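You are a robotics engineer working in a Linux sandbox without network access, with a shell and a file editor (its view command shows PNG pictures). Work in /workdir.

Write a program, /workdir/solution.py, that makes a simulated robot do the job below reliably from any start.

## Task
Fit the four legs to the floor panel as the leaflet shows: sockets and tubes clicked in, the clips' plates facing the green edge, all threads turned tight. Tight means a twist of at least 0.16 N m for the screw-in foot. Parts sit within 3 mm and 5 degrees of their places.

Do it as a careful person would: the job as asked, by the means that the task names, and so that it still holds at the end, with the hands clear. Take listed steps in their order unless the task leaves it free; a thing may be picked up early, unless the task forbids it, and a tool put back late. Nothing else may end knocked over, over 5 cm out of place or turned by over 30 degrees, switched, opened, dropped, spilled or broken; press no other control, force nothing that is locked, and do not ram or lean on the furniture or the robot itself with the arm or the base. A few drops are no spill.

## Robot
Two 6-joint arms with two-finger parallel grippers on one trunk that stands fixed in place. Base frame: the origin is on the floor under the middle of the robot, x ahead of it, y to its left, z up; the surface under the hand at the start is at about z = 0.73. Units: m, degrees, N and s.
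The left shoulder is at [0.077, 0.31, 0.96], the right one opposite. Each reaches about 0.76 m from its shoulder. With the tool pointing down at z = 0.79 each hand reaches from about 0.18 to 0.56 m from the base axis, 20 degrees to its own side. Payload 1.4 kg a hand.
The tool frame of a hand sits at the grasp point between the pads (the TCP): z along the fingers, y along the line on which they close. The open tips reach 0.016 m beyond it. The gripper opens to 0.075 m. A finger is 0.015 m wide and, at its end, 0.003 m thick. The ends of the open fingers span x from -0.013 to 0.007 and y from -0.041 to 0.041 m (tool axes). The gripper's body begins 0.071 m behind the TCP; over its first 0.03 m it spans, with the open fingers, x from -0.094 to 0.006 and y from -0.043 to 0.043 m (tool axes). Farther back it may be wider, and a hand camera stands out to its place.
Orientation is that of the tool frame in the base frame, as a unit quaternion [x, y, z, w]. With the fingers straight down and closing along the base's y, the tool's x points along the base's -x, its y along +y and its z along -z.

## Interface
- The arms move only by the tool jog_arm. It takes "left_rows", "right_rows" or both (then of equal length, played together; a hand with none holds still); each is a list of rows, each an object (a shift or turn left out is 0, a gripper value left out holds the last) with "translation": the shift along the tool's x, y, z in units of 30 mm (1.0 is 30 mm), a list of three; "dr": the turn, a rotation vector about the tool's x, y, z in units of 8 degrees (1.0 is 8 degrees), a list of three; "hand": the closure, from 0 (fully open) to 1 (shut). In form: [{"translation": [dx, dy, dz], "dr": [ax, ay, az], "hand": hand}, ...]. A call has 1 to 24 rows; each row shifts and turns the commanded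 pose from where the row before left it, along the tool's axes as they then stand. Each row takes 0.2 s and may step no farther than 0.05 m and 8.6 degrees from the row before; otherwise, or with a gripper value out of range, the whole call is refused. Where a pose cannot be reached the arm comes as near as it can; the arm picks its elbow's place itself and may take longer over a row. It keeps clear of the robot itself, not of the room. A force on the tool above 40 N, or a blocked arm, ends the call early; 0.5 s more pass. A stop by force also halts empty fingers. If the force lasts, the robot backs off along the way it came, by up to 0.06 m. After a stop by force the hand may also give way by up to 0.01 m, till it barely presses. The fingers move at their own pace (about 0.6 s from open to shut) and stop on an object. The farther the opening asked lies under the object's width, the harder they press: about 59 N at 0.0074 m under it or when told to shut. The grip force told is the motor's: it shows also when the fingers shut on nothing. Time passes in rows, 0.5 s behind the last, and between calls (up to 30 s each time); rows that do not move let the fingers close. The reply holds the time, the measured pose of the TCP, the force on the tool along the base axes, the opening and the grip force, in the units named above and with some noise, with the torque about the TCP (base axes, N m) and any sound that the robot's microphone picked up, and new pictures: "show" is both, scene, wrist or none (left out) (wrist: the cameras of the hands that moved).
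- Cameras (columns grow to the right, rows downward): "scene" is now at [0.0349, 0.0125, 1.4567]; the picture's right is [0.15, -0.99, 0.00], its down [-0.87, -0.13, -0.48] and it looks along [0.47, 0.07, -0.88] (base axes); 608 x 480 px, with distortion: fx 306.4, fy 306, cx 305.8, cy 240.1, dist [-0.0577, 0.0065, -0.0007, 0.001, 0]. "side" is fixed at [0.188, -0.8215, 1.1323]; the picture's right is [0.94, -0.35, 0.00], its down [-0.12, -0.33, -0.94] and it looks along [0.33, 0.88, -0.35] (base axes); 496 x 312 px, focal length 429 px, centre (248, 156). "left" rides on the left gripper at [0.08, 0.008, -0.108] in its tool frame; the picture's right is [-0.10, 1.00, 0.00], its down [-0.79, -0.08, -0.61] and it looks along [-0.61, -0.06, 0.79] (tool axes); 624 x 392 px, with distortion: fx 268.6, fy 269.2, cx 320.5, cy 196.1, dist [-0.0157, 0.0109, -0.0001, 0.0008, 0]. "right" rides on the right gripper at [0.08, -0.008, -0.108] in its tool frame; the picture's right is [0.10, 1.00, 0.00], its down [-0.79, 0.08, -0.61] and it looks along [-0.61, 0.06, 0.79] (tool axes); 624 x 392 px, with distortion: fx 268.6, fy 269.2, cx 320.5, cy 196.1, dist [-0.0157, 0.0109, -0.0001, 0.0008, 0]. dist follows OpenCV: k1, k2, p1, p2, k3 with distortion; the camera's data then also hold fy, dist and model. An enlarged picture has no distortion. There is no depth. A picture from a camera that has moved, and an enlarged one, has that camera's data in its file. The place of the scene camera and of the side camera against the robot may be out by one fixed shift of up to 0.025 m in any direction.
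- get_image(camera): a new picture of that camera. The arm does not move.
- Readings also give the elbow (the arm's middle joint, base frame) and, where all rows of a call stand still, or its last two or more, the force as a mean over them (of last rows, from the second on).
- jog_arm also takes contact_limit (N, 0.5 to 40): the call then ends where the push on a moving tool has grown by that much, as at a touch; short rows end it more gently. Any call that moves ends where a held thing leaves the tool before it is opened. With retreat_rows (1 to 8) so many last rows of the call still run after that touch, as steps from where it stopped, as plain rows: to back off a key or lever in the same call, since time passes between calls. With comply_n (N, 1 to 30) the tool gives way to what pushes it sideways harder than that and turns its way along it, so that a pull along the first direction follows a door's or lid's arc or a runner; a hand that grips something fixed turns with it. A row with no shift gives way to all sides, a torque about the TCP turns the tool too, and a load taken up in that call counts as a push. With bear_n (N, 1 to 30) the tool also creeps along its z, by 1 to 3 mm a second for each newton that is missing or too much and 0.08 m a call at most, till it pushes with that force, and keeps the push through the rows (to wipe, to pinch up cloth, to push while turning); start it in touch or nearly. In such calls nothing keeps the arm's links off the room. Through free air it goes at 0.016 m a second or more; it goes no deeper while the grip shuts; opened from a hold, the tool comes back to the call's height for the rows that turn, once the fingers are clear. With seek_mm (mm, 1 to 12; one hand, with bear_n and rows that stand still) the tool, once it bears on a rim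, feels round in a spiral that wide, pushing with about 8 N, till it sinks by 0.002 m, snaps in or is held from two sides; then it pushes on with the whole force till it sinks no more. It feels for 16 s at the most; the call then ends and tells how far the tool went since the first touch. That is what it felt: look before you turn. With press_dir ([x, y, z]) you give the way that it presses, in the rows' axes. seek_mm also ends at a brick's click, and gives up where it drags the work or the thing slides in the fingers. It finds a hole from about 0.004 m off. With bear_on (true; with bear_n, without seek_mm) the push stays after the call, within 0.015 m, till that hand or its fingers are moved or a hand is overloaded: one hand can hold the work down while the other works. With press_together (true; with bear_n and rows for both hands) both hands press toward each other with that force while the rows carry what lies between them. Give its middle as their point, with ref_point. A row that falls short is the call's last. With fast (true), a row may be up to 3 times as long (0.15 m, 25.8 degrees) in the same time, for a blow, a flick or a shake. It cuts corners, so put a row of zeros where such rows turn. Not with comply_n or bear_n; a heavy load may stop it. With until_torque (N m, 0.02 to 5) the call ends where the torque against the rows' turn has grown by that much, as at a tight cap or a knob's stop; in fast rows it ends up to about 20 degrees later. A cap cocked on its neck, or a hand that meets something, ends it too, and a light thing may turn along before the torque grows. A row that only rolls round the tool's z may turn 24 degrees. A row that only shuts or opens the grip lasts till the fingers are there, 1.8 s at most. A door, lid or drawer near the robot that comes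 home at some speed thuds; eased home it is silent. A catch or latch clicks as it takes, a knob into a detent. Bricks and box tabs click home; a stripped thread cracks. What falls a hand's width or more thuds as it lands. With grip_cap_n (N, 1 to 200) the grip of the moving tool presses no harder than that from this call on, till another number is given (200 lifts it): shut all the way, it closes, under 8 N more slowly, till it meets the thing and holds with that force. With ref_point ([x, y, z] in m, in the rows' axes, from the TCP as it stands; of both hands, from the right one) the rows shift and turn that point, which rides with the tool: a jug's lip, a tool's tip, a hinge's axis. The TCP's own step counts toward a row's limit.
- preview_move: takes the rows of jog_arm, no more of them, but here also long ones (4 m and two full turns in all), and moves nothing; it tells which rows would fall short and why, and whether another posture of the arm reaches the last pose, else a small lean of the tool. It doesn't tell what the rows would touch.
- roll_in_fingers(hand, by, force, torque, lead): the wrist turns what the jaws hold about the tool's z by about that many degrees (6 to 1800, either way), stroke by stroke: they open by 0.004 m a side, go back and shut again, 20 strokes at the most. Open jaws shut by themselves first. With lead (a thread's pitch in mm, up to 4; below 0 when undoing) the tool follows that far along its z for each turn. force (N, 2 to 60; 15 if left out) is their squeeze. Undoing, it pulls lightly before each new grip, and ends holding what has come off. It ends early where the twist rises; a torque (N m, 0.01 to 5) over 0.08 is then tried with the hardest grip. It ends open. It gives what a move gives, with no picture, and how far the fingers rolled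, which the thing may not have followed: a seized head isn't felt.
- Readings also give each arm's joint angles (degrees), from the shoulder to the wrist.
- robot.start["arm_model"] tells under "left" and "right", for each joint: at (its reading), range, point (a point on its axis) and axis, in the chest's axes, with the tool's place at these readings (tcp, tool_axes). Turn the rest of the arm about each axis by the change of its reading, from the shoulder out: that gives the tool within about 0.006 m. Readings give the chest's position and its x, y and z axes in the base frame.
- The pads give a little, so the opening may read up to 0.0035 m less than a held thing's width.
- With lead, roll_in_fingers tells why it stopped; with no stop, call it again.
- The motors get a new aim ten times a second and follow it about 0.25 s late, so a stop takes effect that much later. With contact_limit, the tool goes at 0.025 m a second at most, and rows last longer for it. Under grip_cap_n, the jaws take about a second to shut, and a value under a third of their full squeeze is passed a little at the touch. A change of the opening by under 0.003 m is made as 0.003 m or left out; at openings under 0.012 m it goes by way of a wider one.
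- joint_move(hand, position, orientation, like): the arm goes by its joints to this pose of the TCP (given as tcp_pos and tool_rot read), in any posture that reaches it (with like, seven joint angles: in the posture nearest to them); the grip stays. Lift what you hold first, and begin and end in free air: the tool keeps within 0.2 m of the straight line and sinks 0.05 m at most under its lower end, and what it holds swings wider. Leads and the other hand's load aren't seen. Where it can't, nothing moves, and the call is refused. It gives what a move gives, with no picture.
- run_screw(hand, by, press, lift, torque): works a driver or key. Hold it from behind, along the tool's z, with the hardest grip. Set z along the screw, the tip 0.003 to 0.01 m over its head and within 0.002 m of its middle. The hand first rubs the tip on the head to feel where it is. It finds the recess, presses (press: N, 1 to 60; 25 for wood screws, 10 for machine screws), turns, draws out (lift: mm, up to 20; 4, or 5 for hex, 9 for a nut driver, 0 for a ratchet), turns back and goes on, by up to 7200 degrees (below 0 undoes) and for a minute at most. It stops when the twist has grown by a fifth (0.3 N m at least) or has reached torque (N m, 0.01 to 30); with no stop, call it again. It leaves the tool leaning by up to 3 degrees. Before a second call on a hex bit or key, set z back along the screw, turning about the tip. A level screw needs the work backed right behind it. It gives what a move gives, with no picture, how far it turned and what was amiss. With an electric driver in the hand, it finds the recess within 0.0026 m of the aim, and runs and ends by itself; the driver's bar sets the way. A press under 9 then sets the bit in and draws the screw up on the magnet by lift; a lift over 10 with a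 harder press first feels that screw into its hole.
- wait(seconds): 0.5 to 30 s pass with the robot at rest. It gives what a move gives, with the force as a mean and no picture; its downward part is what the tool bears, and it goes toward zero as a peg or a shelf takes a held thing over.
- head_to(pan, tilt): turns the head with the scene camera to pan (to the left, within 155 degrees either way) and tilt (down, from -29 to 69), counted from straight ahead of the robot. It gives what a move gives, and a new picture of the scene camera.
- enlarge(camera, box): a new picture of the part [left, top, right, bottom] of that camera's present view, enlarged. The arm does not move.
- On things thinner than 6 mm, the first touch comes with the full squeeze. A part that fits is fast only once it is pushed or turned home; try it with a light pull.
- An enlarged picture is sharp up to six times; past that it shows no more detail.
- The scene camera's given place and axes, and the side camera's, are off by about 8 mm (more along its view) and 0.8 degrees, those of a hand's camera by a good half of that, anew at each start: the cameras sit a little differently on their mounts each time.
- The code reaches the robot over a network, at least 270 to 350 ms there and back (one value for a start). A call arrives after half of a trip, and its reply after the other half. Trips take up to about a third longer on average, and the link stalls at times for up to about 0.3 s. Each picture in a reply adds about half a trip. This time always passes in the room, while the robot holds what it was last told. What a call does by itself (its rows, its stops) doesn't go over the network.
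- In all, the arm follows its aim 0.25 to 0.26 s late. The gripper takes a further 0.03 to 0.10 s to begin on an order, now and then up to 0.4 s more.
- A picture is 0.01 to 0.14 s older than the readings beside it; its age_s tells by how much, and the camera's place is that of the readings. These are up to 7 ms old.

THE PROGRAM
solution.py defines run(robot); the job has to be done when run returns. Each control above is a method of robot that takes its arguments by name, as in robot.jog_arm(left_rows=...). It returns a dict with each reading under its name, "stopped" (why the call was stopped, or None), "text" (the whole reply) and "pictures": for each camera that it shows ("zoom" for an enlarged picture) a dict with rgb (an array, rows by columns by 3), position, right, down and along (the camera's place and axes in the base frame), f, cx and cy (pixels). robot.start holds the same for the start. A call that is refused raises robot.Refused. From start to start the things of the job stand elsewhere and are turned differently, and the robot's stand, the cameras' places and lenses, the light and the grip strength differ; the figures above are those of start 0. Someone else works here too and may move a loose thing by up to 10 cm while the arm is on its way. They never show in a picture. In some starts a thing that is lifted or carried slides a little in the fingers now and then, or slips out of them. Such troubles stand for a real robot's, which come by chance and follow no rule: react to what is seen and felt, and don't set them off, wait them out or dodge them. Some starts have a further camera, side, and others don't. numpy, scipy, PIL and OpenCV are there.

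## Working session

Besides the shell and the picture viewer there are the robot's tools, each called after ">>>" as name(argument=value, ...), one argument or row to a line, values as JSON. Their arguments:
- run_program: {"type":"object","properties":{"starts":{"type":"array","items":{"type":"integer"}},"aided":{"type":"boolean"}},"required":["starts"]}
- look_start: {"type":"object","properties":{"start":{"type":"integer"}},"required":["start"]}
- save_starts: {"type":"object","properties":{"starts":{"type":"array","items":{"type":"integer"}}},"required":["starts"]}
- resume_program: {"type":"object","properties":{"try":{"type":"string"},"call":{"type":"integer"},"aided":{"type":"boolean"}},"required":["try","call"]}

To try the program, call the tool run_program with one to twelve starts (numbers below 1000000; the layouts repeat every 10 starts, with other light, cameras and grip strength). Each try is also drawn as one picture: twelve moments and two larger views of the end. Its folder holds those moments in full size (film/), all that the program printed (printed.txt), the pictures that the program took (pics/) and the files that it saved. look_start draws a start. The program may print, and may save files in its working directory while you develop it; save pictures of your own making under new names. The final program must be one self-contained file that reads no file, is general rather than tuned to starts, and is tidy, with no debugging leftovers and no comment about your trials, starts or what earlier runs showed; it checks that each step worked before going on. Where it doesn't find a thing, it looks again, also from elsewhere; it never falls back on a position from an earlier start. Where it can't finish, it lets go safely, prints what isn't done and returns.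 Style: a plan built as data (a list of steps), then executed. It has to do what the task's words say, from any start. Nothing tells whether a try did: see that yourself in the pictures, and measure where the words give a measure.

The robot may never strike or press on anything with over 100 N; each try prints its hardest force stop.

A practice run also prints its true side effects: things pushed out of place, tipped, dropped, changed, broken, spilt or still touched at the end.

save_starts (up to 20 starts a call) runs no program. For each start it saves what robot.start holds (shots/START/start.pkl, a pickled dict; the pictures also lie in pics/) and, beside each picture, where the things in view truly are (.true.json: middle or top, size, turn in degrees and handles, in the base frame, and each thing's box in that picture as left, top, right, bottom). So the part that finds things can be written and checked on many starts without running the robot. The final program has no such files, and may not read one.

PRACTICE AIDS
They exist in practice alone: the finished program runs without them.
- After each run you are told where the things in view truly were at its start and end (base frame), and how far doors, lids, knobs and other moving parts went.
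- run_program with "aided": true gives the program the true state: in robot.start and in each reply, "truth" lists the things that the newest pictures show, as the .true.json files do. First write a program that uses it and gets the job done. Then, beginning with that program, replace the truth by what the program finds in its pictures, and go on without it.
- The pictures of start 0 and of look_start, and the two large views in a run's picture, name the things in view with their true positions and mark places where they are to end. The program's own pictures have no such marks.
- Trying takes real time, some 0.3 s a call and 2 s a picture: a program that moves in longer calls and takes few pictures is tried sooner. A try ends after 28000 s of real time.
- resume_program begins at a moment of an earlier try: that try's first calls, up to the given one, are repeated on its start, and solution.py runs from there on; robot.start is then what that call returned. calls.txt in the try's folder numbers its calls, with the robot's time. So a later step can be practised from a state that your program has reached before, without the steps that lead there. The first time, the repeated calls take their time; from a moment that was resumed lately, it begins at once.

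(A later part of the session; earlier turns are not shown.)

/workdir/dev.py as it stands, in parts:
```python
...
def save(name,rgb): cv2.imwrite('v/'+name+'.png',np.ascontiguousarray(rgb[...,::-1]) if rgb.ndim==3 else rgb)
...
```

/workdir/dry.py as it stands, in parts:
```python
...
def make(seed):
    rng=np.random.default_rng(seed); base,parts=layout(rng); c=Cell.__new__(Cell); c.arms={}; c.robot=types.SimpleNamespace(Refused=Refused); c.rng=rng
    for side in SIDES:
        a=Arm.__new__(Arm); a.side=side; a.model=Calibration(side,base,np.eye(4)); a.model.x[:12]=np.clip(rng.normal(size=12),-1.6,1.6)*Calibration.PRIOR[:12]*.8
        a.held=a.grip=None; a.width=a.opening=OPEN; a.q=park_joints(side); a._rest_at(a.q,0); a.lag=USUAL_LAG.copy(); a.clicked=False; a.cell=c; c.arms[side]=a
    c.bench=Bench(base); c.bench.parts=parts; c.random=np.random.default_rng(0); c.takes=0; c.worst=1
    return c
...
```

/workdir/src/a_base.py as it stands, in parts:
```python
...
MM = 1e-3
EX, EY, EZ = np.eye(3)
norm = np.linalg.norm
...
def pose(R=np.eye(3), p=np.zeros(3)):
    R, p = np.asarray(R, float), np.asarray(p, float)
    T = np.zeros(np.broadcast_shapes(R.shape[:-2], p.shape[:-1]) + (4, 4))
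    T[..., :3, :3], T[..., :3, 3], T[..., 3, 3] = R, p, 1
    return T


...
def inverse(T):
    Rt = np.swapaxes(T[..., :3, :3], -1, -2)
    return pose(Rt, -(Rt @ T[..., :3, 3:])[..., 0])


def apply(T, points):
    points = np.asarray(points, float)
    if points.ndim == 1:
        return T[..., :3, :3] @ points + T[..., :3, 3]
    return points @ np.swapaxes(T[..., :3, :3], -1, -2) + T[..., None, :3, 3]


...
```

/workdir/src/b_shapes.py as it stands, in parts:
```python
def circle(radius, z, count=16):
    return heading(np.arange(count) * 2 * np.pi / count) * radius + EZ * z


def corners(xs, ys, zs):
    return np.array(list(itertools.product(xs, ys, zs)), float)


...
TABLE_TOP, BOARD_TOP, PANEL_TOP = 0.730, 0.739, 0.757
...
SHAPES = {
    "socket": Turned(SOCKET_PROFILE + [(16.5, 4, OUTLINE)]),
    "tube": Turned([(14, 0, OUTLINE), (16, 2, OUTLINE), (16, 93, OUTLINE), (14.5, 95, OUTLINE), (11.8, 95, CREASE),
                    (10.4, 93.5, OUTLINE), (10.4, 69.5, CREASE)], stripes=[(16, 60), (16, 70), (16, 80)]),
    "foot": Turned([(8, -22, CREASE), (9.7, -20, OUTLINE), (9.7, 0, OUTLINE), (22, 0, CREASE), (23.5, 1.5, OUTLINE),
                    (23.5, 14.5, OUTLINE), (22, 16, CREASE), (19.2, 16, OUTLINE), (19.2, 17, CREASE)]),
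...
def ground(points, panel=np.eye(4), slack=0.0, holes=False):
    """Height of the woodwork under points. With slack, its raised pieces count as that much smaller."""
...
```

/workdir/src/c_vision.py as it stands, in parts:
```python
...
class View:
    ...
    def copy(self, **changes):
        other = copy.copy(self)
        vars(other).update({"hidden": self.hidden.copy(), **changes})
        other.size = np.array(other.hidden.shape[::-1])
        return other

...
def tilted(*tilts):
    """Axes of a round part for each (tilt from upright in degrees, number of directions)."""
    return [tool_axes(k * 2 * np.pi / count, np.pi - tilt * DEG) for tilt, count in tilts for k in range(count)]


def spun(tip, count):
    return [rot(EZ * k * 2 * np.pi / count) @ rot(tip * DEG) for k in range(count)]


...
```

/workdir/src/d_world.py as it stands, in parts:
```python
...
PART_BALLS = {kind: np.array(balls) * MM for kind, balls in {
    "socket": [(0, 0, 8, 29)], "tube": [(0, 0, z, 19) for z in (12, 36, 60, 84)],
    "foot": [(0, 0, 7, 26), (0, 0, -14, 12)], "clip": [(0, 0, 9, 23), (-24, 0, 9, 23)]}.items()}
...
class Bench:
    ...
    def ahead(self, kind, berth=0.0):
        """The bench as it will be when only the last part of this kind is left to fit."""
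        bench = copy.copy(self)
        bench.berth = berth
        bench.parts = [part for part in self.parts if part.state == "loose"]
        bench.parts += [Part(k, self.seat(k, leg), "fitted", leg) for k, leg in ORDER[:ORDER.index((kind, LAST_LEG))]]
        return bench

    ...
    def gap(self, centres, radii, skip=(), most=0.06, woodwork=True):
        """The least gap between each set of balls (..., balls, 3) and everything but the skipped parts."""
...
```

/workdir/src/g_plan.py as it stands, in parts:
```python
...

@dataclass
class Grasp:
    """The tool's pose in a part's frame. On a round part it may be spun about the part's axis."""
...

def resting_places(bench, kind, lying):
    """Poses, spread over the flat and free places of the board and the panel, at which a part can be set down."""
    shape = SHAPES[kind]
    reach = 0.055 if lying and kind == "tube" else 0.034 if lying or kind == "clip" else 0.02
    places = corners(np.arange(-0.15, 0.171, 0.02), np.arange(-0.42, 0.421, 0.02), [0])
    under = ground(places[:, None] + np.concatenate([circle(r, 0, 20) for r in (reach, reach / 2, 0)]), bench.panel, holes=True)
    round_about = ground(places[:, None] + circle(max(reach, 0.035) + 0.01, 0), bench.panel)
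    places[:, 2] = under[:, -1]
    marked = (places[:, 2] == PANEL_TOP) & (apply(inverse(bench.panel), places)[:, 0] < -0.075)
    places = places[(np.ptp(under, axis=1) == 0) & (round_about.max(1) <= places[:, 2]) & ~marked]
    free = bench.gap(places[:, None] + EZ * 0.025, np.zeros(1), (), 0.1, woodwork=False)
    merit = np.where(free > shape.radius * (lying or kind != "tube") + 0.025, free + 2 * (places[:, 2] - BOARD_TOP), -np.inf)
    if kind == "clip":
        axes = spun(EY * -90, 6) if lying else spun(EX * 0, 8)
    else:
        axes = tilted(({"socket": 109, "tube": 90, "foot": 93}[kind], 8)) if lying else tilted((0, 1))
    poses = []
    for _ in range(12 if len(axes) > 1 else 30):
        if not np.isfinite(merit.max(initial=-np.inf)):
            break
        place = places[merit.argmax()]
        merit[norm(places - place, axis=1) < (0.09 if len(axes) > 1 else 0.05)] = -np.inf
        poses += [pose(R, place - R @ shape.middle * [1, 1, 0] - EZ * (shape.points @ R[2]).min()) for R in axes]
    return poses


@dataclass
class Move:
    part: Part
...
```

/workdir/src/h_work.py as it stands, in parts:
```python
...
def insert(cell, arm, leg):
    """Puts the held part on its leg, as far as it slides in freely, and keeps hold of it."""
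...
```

```bash
cd /workdir && export OMP_NUM_THREADS=1 OPENBLAS_NUM_THREADS=1 && cp -r src data/src_025 && python - <<'E'
s=open('src/g_plan.py').read()
a=s.index('def resting_places'); b=s.index('@dataclass\nclass Move')
s=s[:a]+'''def resting_places(bench, kind, lying):
    """Poses at which a part can be set down, spread over the flat and free places of the woodwork; the roomiest first."""
    shape, balls, found = SHAPES[kind], PART_BALLS[kind], []
    if kind == "clip":
        ways = spun(EY * -90, 6) if lying else spun(EX * 0, 8)
    else:
        ways = tilted(({"socket": 109, "tube": 90, "foot": 93}[kind], 8)) if lying else tilted((0, 1))
    grid = corners(np.arange(-0.15, 0.171, 0.02), np.arange(-0.43, 0.431, 0.02), [0])
    for R in ways:
        poses = pose(R, grid - R @ shape.middle * [1, 1, 0] - EZ * (shape.points @ R[2]).min())
        centres = apply(poses, balls[:, :3])
        under, round_about = (ground(centres[:, :, None] + radii[:, None, None] * circle(1, 0), bench.panel, holes=holes)
                              for radii, holes in ((balls[:, 3] + MM, True), (balls[:, 3] + 0.022, False)))
        level = ground(centres, bench.panel, holes=True).min(1)
        flat = (under == level[:, None, None]).all((1, 2)) & (round_about.max((1, 2)) <= level)
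        flat &= (level != PANEL_TOP) | (apply(inverse(bench.panel), centres)[..., 0].min(1) > -0.075)    # off its marks
        poses[:, 2, 3] += level
        free = bench.gap(apply(poses, balls[:, :3]), balls[:, 3], (), 0.08, woodwork=False)
        merit = np.where(flat & (free > 0.015), free + 2 * (level - BOARD_TOP), -np.inf)
        for _ in range(12 if len(ways) > 1 else 30):
            best = merit.argmax()
            if np.isfinite(merit[best]):
                found.append((merit[best], poses[best]))
                merit[norm(grid - grid[best], axis=1) < (0.09 if len(ways) > 1 else 0.05)] = -np.inf
    return [place for _, place in sorted(found, key=lambda pair: -pair[0])]


'''+s[b:]
open('src/g_plan.py','w').write(s)
E
timeout 280 python dry.py 12,38,41,82,91, > /tmp/d1.txt 2>&1 & timeout 280 python dry.py 96,124,125,176,203 > /tmp/d2.txt 2>&1; wait; cat /tmp/d1.txt /tmp/d2.txt | cut -c1-200
cat > /tmp/q9.py <<'E'
import sys; sys.path.insert(0,'/workdir'); sys.argv=sys.argv[:1]
import dry; from dry import *
c=make(125); b=c.bench.ahead('tube'); b.parts=[p for p in b.parts if p.state!='loose' or p.kind in('foot','clip')]
im=np.zeros((1200,1000,3),np.uint8); ims=[]
for kind,lying in (('tube',0),('tube',1),('foot',1),('clip',0)):
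    t=time.time(); P=resting_places(b,kind,lying); print(kind,lying,len(P),'%.2f'%(time.time()-t))
    X,Y=np.meshgrid(np.arange(.25,-.22,-.001),np.arange(.5,-.5,-.001),indexing='ij'); g=ground(np.dstack([X,Y,X*0]),holes=True); im=np.dstack([np.uint8((g-.72)*5000)]*3).copy()
    uv=lambda p:np.int32(np.stack([.5-p[...,1],.25-p[...,0]],-1)*1000)
    for p in b.parts: cv2.fillConvexPoly(im,cv2.convexHull(uv(apply(p.pose,p.shape.points))),(0,0,160))
    for p in P: cv2.polylines(im,[cv2.convexHull(uv(apply(p,SHAPES[kind].points)))],True,(255,0,0))
    ims.append(im)
save('a',grid(ims,2,800))
E
python /tmp/q9.py
```

```text
12 FAIL step 9 takes 8 20s {'no tube can be brought to leg 4<bring<click_in<execute': 8}
38 FAIL step 9 takes 9 21s {'no tube can be brought to leg 4<bring<click_in<execute': 8}
41 FAIL step 9 takes 10 23s {'no tube can be brought to leg 4<bring<click_in<execute': 8}
82 FAIL step 9 takes 8 22s {'no tube can be brought to leg 4<bring<click_in<execute': 8}
91 FAIL step 9 takes 9 19s {'no tube can be brought to leg 4<bring<click_in<execute': 8}
96 ok takes 19 11s 
124 FAIL step 9 takes 8 18s {'no tube can be brought to leg 4<bring<click_in<execute': 8}
125 ok takes 17 6s 
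176 ok takes 20 9s 
203 ok takes 20 15s 
tube 0 29 0.01
tube 1 36 0.11
foot 1 92 0.06
clip 0 69 0.06
```

View /workdir/v/a.png

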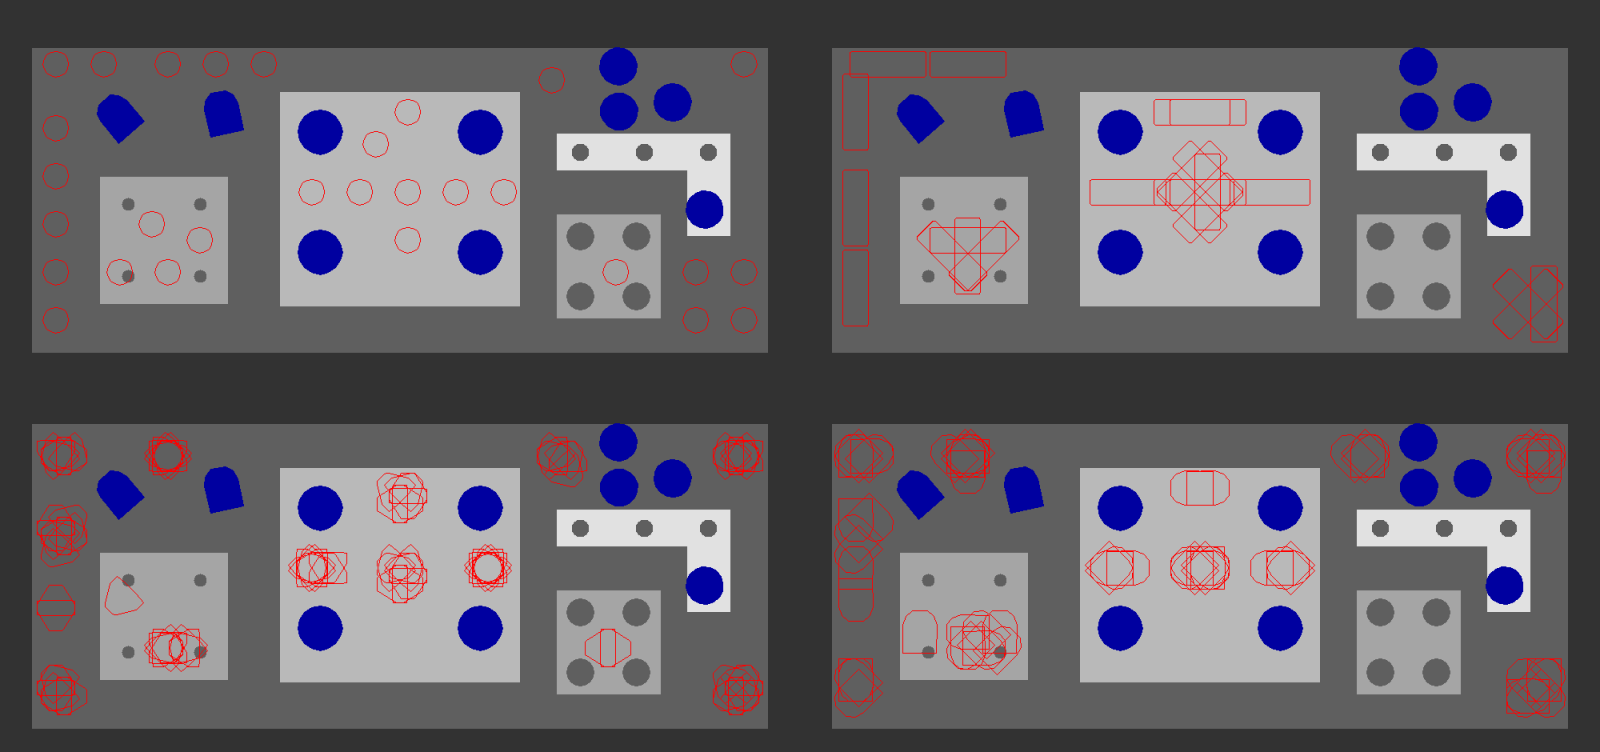

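```bash
cd /workdir && wc src/*.py && cat src/g_plan.py
```

```text
   152    716   5190 src/a_base.py
   225   1650  12566 src/b_shapes.py
   499   3412  27391 src/c_vision.py
   167   1175   8354 src/d_world.py
   327   1966  16248 src/e_arm.py
   343   2255  19295 src/f_move.py
   310   2333  17561 src/g_plan.py
   292   1568  12778 src/h_work.py
   123    478   4421 src/i_main.py
  2438  15553 123804 total
# --------------------------------------------------------------------------------------
# Choosing grasps, and resting places where one grasp cannot do it all
# --------------------------------------------------------------------------------------

STAND_OFF = 0.048                                   # the hand looks at a part from this far back
HOVER = 0.018                                       # and at a leg with the part this far above it
MOST_DEFLECTION = 20 * DEG                          # of a joint, in a short push
MOVE_COST = 10.0
END_ON_COST = {"socket": 1.0, "tube": 6.0, "foot": 5.0, "clip": 0.0}    # seen along its axis, a part hides its tilt
ENTRIES = [(room * MM, shift(0, aside * MM, -short * MM), cost) for room, aside, short, cost in (
    (7, 0, 0, 0), (4, 0, 0, 1), (4, 0, 4, 1.8), (4, 3, 0, 2), (4, -3, 0, 2), (4, 7, 0, 4), (4, -7, 0, 4))]


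@dataclass
class Grasp:
    """The tool's pose in a part's frame. On a round part it may be spun about the part's axis."""
    tool: np.ndarray
    width: float
    cost: float = 0.0
    seats: bool = True                              # whether the part can be put on its leg with it

    @property
    def lean(self):
        """From along the part's axis; above zero the hand's camera sees the part's side."""
        return np.arctan2(-self.tool[2, 0], -self.tool[2, 2])


def grasps_of(kind, *groups):
    """The grasps at each (place in mm, width, cost, seats, leans, azimuths) in which the hand clears the part."""
    shape, grasps = SHAPES[kind], []
    for place, width, cost, seats, leans, azimuths in groups:
        for lean, azimuth in itertools.product(leans, azimuths):
            tool = pose(tool_axes(azimuth * DEG, lean * DEG), np.array(place) * MM) @ shift(*-PAD)
            spread_out, shut = hand_balls((width + 2 * min(width, 7)) * MM), hand_balls(width * MM)
            way_in = np.array([tool @ shift(0, 0, -back) for back in np.linspace(0, STAND_OFF, 13)])
            if ((shape.distance(apply(way_in, spread_out[:, :3])) - spread_out[:, 3]).min() > 0.8 * MM
                    and (shape.distance(apply(tool, shut[:, :3])) - shut[:, 3]).min() > -0.8 * MM):
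                end_on = abs(unit(apply(tool, LENS) - shape.middle)[2]) > np.cos(19 * DEG)
                grasps.append(Grasp(tool, width * MM, cost + end_on * END_ON_COST[kind], seats))
    return grasps


ALL_LEANS = [*range(-170, -60, 10), *range(-60, 60, 5), *range(60, 181, 10)]
RING_AZIMUTHS = [base + turn for base in (0, 180) for turn in (0, -20, 20, -38, 38)]
GRASPS = {
    "socket": grasps_of("socket", ((0, 0, 20), 41, 0, True, ALL_LEANS, [0]), ((0, 0, 2), 56, 3, False, ALL_LEANS, [0])),
    "tube": grasps_of("tube", *(((0, 0, z), 32, cost, z > 40, ALL_LEANS, [0])
                                for z, cost in ((20, 0.3), (34, 0.2), (48, 0.2), (62, 0.1), (77, 0), (85, 0.5)))),
    "foot": grasps_of("foot", *(((0, 0, z), width, cost, z > 0, ALL_LEANS, [0])
                                for z, width, cost in ((9, 46.5, 0), (2, 46.5, 0.3), (14, 46.5, 0.3), (-16, 19.4, 0.5)))),
    "clip": grasps_of("clip", ((0, 0, 15), 41.6, 0, True, (-10, 0, 10), RING_AZIMUTHS),
                      ((0, 0, 17), 41.6, 0.2, True, (-35, -22, 22, 32, 40, 46), RING_AZIMUTHS),
                      ((0, 0, 9), 41.6, 1, False, range(-130, 131, 20), (0, 180)),
                      *(((-7.5, y, 17), 53, 2, False, (-110, -90, -70, -35, -20, 0, 20, 32, 40, 46, 70, 90, 110), (90, -90))
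                        for y in (-12, 12))),
}
PLATE_PINCHES = grasps_of("clip", *(((-32.2, end * y, 12), 4.5, 0, True, leans, [end * azimuth]) for end in (-1, 1)
                                    for y, azimuth, leans in ((21.5, 90, range(-50, -9, 5)), (20, -90, (55, 60, 65)))))


def spins_of(kind, step):
    return pose(rot(np.arange(0, 360, step)[:, None] * DEG * EZ)) if SHAPES[kind].round else np.eye(4)[None]


def torque_per_newton(side, q):
    """The joint torques that press straight down at the TCP."""
    return -jacobian(side, q)[..., 2, :]


def firmest_push(side, q):
    return MOST_DEFLECTION / abs(torque_per_newton(side, q) / STIFFNESS).max(-1)


def weigh_entries(bench, arm, tools, width, part, lift, slack=0.0):
    """For each tool pose, the cost of getting the fingers there and away again, and the entry that does it best.

    An entry is the room left for each finger (little at a clip's plate) and an offset of the hand. A loose part may be
    taken less deeply or off its middle, and a lying tube rolls aside. With slack, the hand may come that much closer.
    """
    loose = part is not None and part.state == "loose"
    count = 7 if loose and part.kind == "tube" and abs(part.pose[2, 2]) < 0.3 else 5 if loose else 2
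    costs, chosen = np.full(len(tools), np.inf), np.zeros(len(tools), int)
    unsettled = np.arange(len(tools))
    for number, (room, offset, cost) in enumerate(ENTRIES[:count]):
        unsettled = unsettled[costs[unsettled] > cost + 0.3]
        if len(unsettled) and room < max(width, 5 * MM):
            at = tools[unsettled] @ offset
            way = [at @ shift(0, 0, -back) for back in (0, 0.018, STAND_OFF)] + [shift(0, 0, up) @ at for up in (lift / 2, lift)]
            q, joint_room = arm.model.joints(np.array(way))
            centres, radii = arm.balls(q, width + 2 * room, loaded=False)
            gap = bench.gap(centres, radii + np.clip(0.3 * radii - 0.5 * MM, 0, 5 * MM), [part], 0.008).min(0)
            joint_room = joint_room.min(0)
            reached = joint_room > (0 if slack else 2 * DEG)
            cramped = np.maximum(1.25 - gap / (4 * MM), 0) ** 2 + np.maximum(1.25 - joint_room / (8 * DEG), 0) ** 2
            total = np.where(reached & (gap > 0.7 * MM - slack), cost + 3 * cramped, np.inf)
            chosen[unsettled[total < costs[unsettled]]] = number
            costs[unsettled] = np.minimum(costs[unsettled], total)
            unsettled = unsettled[reached & (gap > -0.012)]
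    return costs, chosen


class Options:
    """What it costs each arm to take or leave a part at one pose, with each grasp and spin.

    The costs start out hopeful; check() adds what it takes to keep clear of the things round about.
    """

    def __init__(self, bench, kind, place, grasps, arms, part=None, seated=False, step=15):
        self.bench, self.place, self.grasps, self.arms, self.part = bench, place, grasps, arms, part
        self.lift = 0.0 if seated and part else SEATS[kind].depth + HOVER if seated else 0.04
        tools = (place @ spins_of(kind, step))[None] @ np.array([grasp.tool for grasp in grasps])[:, None]
        lean = angle(tools[..., :3, 2], -EZ)
        extremes = np.array([[89, 0, -122], [-76, 0, -84], [-3, 10, 0], [-3, -10, 0]]) * MM
        lowest = (apply(tools, extremes)[..., 2] - [0.02, 0.02, 0, 0]).min(-1)
        usable = (lean < 80 * DEG) & (lowest > TABLE_TOP + 0.003)
        own = np.array([grasp.cost for grasp in grasps])[:, None] + (3 if seated else 1.2) * (lean / (45 * DEG)) ** 2
        if seated:
            usable &= np.array([grasp.seats for grasp in grasps])[:, None]
            own += np.array([1.5 * (-58 * DEG < grasp.lean < -18 * DEG) for grasp in grasps])[:, None]
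        self.tools, self.costs = tools, np.full((len(arms),) + lean.shape, np.inf)
        for costs, arm in zip(self.costs, arms):
            q, room = arm.model.joints(tools[usable])
            cost = np.where(room > 3.5 * DEG, own[usable] + 3 * np.maximum(1 - room / (16 * DEG), 0) ** 2, np.inf)
            cost += 0.5 * (q[:, 5] / 1.5) ** 2 + 0.5 * q[:, 4] ** 2
            if seated and kind in ("socket", "tube"):
                reached = np.isfinite(cost)
                cost[reached] += np.clip((40 - firmest_push(arm.side, q[reached])) / 3, 0, 20 if part else 5)
            costs[usable] = cost
        self.cost = self.costs.min(-1)
        self.checked = ~np.isfinite(self.cost)

    def add(self, cost):
        self.costs += cost
        self.cost += cost

    def check(self, a, g):
        if not self.checked[a, g]:
            costs = self.costs[a, g]
            spins = np.flatnonzero(np.isfinite(costs))
            costs[spins] += weigh_entries(self.bench, self.arms[a], self.tools[g, spins], self.grasps[g].width, self.part, self.lift)[0]
            self.cost[a, g], self.checked[a, g] = costs.min(), True

    def best(self, bias=0.0):
        """The arm, grasp and tool pose that cost least, with a bias for each."""
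        while True:
            total = self.costs + bias
            a, g, spin = np.unravel_index(total.argmin(), total.shape)
            if not np.isfinite(total[a, g, spin]):
                raise Trouble("the hand has no room for that grasp")
            if self.checked[a, g]:
                return self.arms[a], self.grasps[g], self.tools[g, spin]
            self.check(a, g)


def resting_places(bench, kind, lying):
    """Poses at which a part can be set down, spread over the flat and free places of the woodwork; the roomiest first."""
    shape, balls, found = SHAPES[kind], PART_BALLS[kind], []
    if kind == "clip":
        ways = spun(EY * -90, 6) if lying else spun(EX * 0, 8)
    else:
        ways = tilted(({"socket": 109, "tube": 90, "foot": 93}[kind], 8)) if lying else tilted((0, 1))
    grid = corners(np.arange(-0.15, 0.171, 0.02), np.arange(-0.43, 0.431, 0.02), [0])
    for R in ways:
        poses = pose(R, grid - R @ shape.middle * [1, 1, 0] - EZ * (shape.points @ R[2]).min())
        centres = apply(poses, balls[:, :3])
        under, round_about = (ground(centres[:, :, None] + radii[:, None, None] * circle(1, 0), bench.panel, holes=holes)
                              for radii, holes in ((balls[:, 3] + MM, True), (balls[:, 3] + 0.022, False)))
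        level = ground(centres, bench.panel, holes=True).min(1)
        flat = (under == level[:, None, None]).all((1, 2)) & (round_about.max((1, 2)) <= level)
        flat &= (level != PANEL_TOP) | (apply(inverse(bench.panel), centres)[..., 0].min(1) > -0.075)    # off its marks
        poses[:, 2, 3] += level
        free = bench.gap(apply(poses, balls[:, :3]), balls[:, 3], (), 0.08, woodwork=False)
        merit = np.where(flat & (free > 0.015), free + 2 * (level - BOARD_TOP), -np.inf)
        for _ in range(12 if len(ways) > 1 else 30):
            best = merit.argmax()
            if np.isfinite(merit[best]):
                found.append((merit[best], poses[best]))
                merit[norm(grid - grid[best], axis=1) < (0.09 if len(ways) > 1 else 0.05)] = -np.inf
    return [place for _, place in sorted(found, key=lambda pair: -pair[0])]


@dataclass
class Move:
    part: Part
    arm: Arm
    grasp: Grasp
    place: np.ndarray                               # where it is set down on the way; None: it goes to its leg
    cost: float


def cheapest_chain(sources, stations, goal, bias, direct):
    """The first move of the cheapest way, by up to three moves, from a source over stations to the goal."""
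    stops, count = sources + stations + [goal], len(sources)
    table = np.array([stop.cost.ravel() for stop in stops], np.float32) + np.float32(bias / 2)
    hops = np.array([(table + row).min(1) for row in table]) + MOVE_COST
    hops[:, :count] = np.inf
    np.fill_diagonal(hops, np.inf)
    hops[:count, -1] += 0 if direct else np.inf
    while True:
        to_go, onward = np.append(np.full(len(stops) - 1, np.inf), 0), []
        for _ in range(3):
            onward.append((hops + to_go).argmin(1))
            to_go = np.append((hops + to_go).min(1)[:-1], 0)
        chain_ = [int(to_go[:count].argmin())]
        if not np.isfinite(to_go[chain_[0]]):
            return None
        while chain_[-1] < len(stops) - 1:
            chain_.append(onward.pop()[chain_[-1]])
        ways = [np.unravel_index((table[i] + table[j]).argmin(), goal.cost.shape) for i, j in zip(chain_, chain_[1:])]
        doubtful = [(i, way) for way, *ends in zip(ways, chain_, chain_[1:]) for i in ends if not stops[i].checked[way]]
        if not doubtful:
            first, second, (a, g) = stops[chain_[0]], stops[chain_[1]], ways[0]
            return Move(first.part, goal.arms[a], goal.grasps[g], None if second is goal else second.place, to_go[chain_[0]])
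        for i, way in doubtful:
            stops[i].check(*way)
        for i in {i for i, _ in doubtful}:
            table[i] = stops[i].cost.ravel() + bias / 2
            least = (table + table[i]).min(1) + MOVE_COST
            hops[i], hops[:, i] = (np.where(np.isfinite(line), least, np.inf) for line in (hops[i], hops[:, i]))


def plan_move(cell, parts, leg, dither=0.0, now=None, then=None):
    """The next move that brings one of these parts, all of one kind, toward the leg; None where there is no way.

    With a bench as it will be then, the part is only set down where it can wait. Dither varies the choice.
    """
    kind, arms, now = parts[0].kind, list(cell.arms.values()), now or cell.bench
    bench, grasps = copy.copy(then or now), GRASPS[kind]
    bench.berth = 0.0
    bias = cell.random.uniform(0, dither, len(arms) * len(grasps))
    sources = [Options(now, kind, part.pose, grasps, arms, part, step=10) for part in parts]
    for source in sources:
        source.add(cell.random.uniform(0, dither))
    goal = Options(bench, kind, bench.seat(kind, leg), grasps, arms, seated=True)
    stations, move = [], cheapest_chain(sources, [], goal, bias, not then)
    for lying, good_enough in ((False, 2.3 * MOVE_COST), (True, 3.8 * MOVE_COST)):
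        if move is None or move.cost > good_enough + dither:
            for place in resting_places(bench, kind, lying):
                stations.append(Options(bench, kind, place, grasps, arms, step=20))
                stations[-1].add(4.0 if then and bench.on_panel(place[:3, 3]) else 0.0)
            move = cheapest_chain(sources, stations, goal, bias, not then)
    return move


def plan_making_room(cell):
    """A move that takes a part from where the legs, once they stand, would keep the hands from it."""
    bench = cell.bench
    for part in bench.parts:
        if part.state == "loose" and not part.shifted and norm(part.middle[:2] - LEG_PLACES, axis=1).min() < 0.2:
            if plan_move(cell, [part], LAST_LEG, now=bench.ahead(part.kind, berth=0.015)) is None:
                move = plan_move(cell, [part], LAST_LEG, then=bench.ahead(part.kind))
                if move:
                    return move
    return None


def plan_next(cell, kind, leg, dither):
    """The next move toward having a part of this kind on the leg, if need be one that clears a neighbour away."""
    bench, parts = cell.bench, cell.bench.loose(kind)
    if not parts:
        raise Trouble(f"no loose {kind} is to be seen")
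    in_the_way = [part for part in parts if bench.on_panel(part.middle)]
    move = (in_the_way and plan_move(cell, in_the_way, leg, dither)) or plan_move(cell, parts, leg, dither)
    places = np.array([part.middle for part in parts] + [bench.seat(kind, leg)[:3, 3]])
    apart = {other: norm(other.middle - places, axis=1).min() for other in bench.parts
             if other.state == "loose" and other.kind != kind}
    for other in sorted(apart, key=lambda other: (other.shifted, apart[other])):
        if move is None and apart[other] < 0.16:
            move = plan_move(cell, [other], LAST_LEG, dither, then=bench.ahead(other.kind))
    if move is None:
        raise Trouble(f"no {kind} can be brought to leg {leg + 1}")
    return move


def plan_rest(cell, arm):
    """The roomiest place at which the held part can be set down as it lies in the fingers."""
    kind, grasp = arm.held.kind, Grasp(inverse(arm.grip), arm.width)
    for lying in (False, True):
        for place in resting_places(cell.bench.ahead(kind), kind, lying):
            with contextlib.suppress(Trouble):
                Options(cell.bench, kind, place, [grasp], [arm]).best()
                return place
    raise Trouble(f"there is no place to set the {kind} down")


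def plan_strokes(cell, foot, dither):
    """The arm and grasp with which a foot on its leg is best turned, and the spins at which a stroke begins and ends."""
    step, seat = 5 * DEG, cell.bench.seat("foot", foot.leg)
    best = (-np.inf,)
    for arm, grasp in itertools.product(cell.arms.values(), GRASPS["foot"]):
        if grasp.cost == 0 and -11 * DEG < grasp.lean < 51 * DEG:
            tools = seat @ spins_of("foot", 5) @ grasp.tool
            q, room = arm.model.joints(np.array([tools, shift(0, 0, -0.01) @ tools, tools @ shift(0, 0, -0.03),
                                                 tools @ shift(0, 0, -STAND_OFF)]))
            good = (room[:2].min(0) > 7 * DEG) & (room[2] > 2 * DEG) & (q[0, :, 2] > 30 * DEG)
            bias = cell.random.uniform(0, dither / 2)
            if good.any():
                centres, radii = arm.balls(q[1, good], grasp.width + 0.018, loaded=False)
                good[good] = cell.bench.gap(centres, radii, [foot], 0.012) > 4 * MM
            for first in np.flatnonzero(good):
                length = int(np.append(np.roll(good, -first)[:25], False).argmin()) - 1
                spanned = np.roll(q[0], -first, 0)[:length + 1]
                merit = length * step - 2 * abs(grasp.lean) - 0.2 * abs(spanned[:, 5]).max() + bias
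                if length * step > 20 * DEG and room[3, (first + length // 2) % len(tools)] > 2 * DEG and merit > best[0]:
                    best = (merit, arm, grasp, (first + length) * step, first * step)
    if len(best) == 1:
        raise Trouble(f"no hand has room to turn the foot of leg {foot.leg + 1}")
    return best[1:]
```

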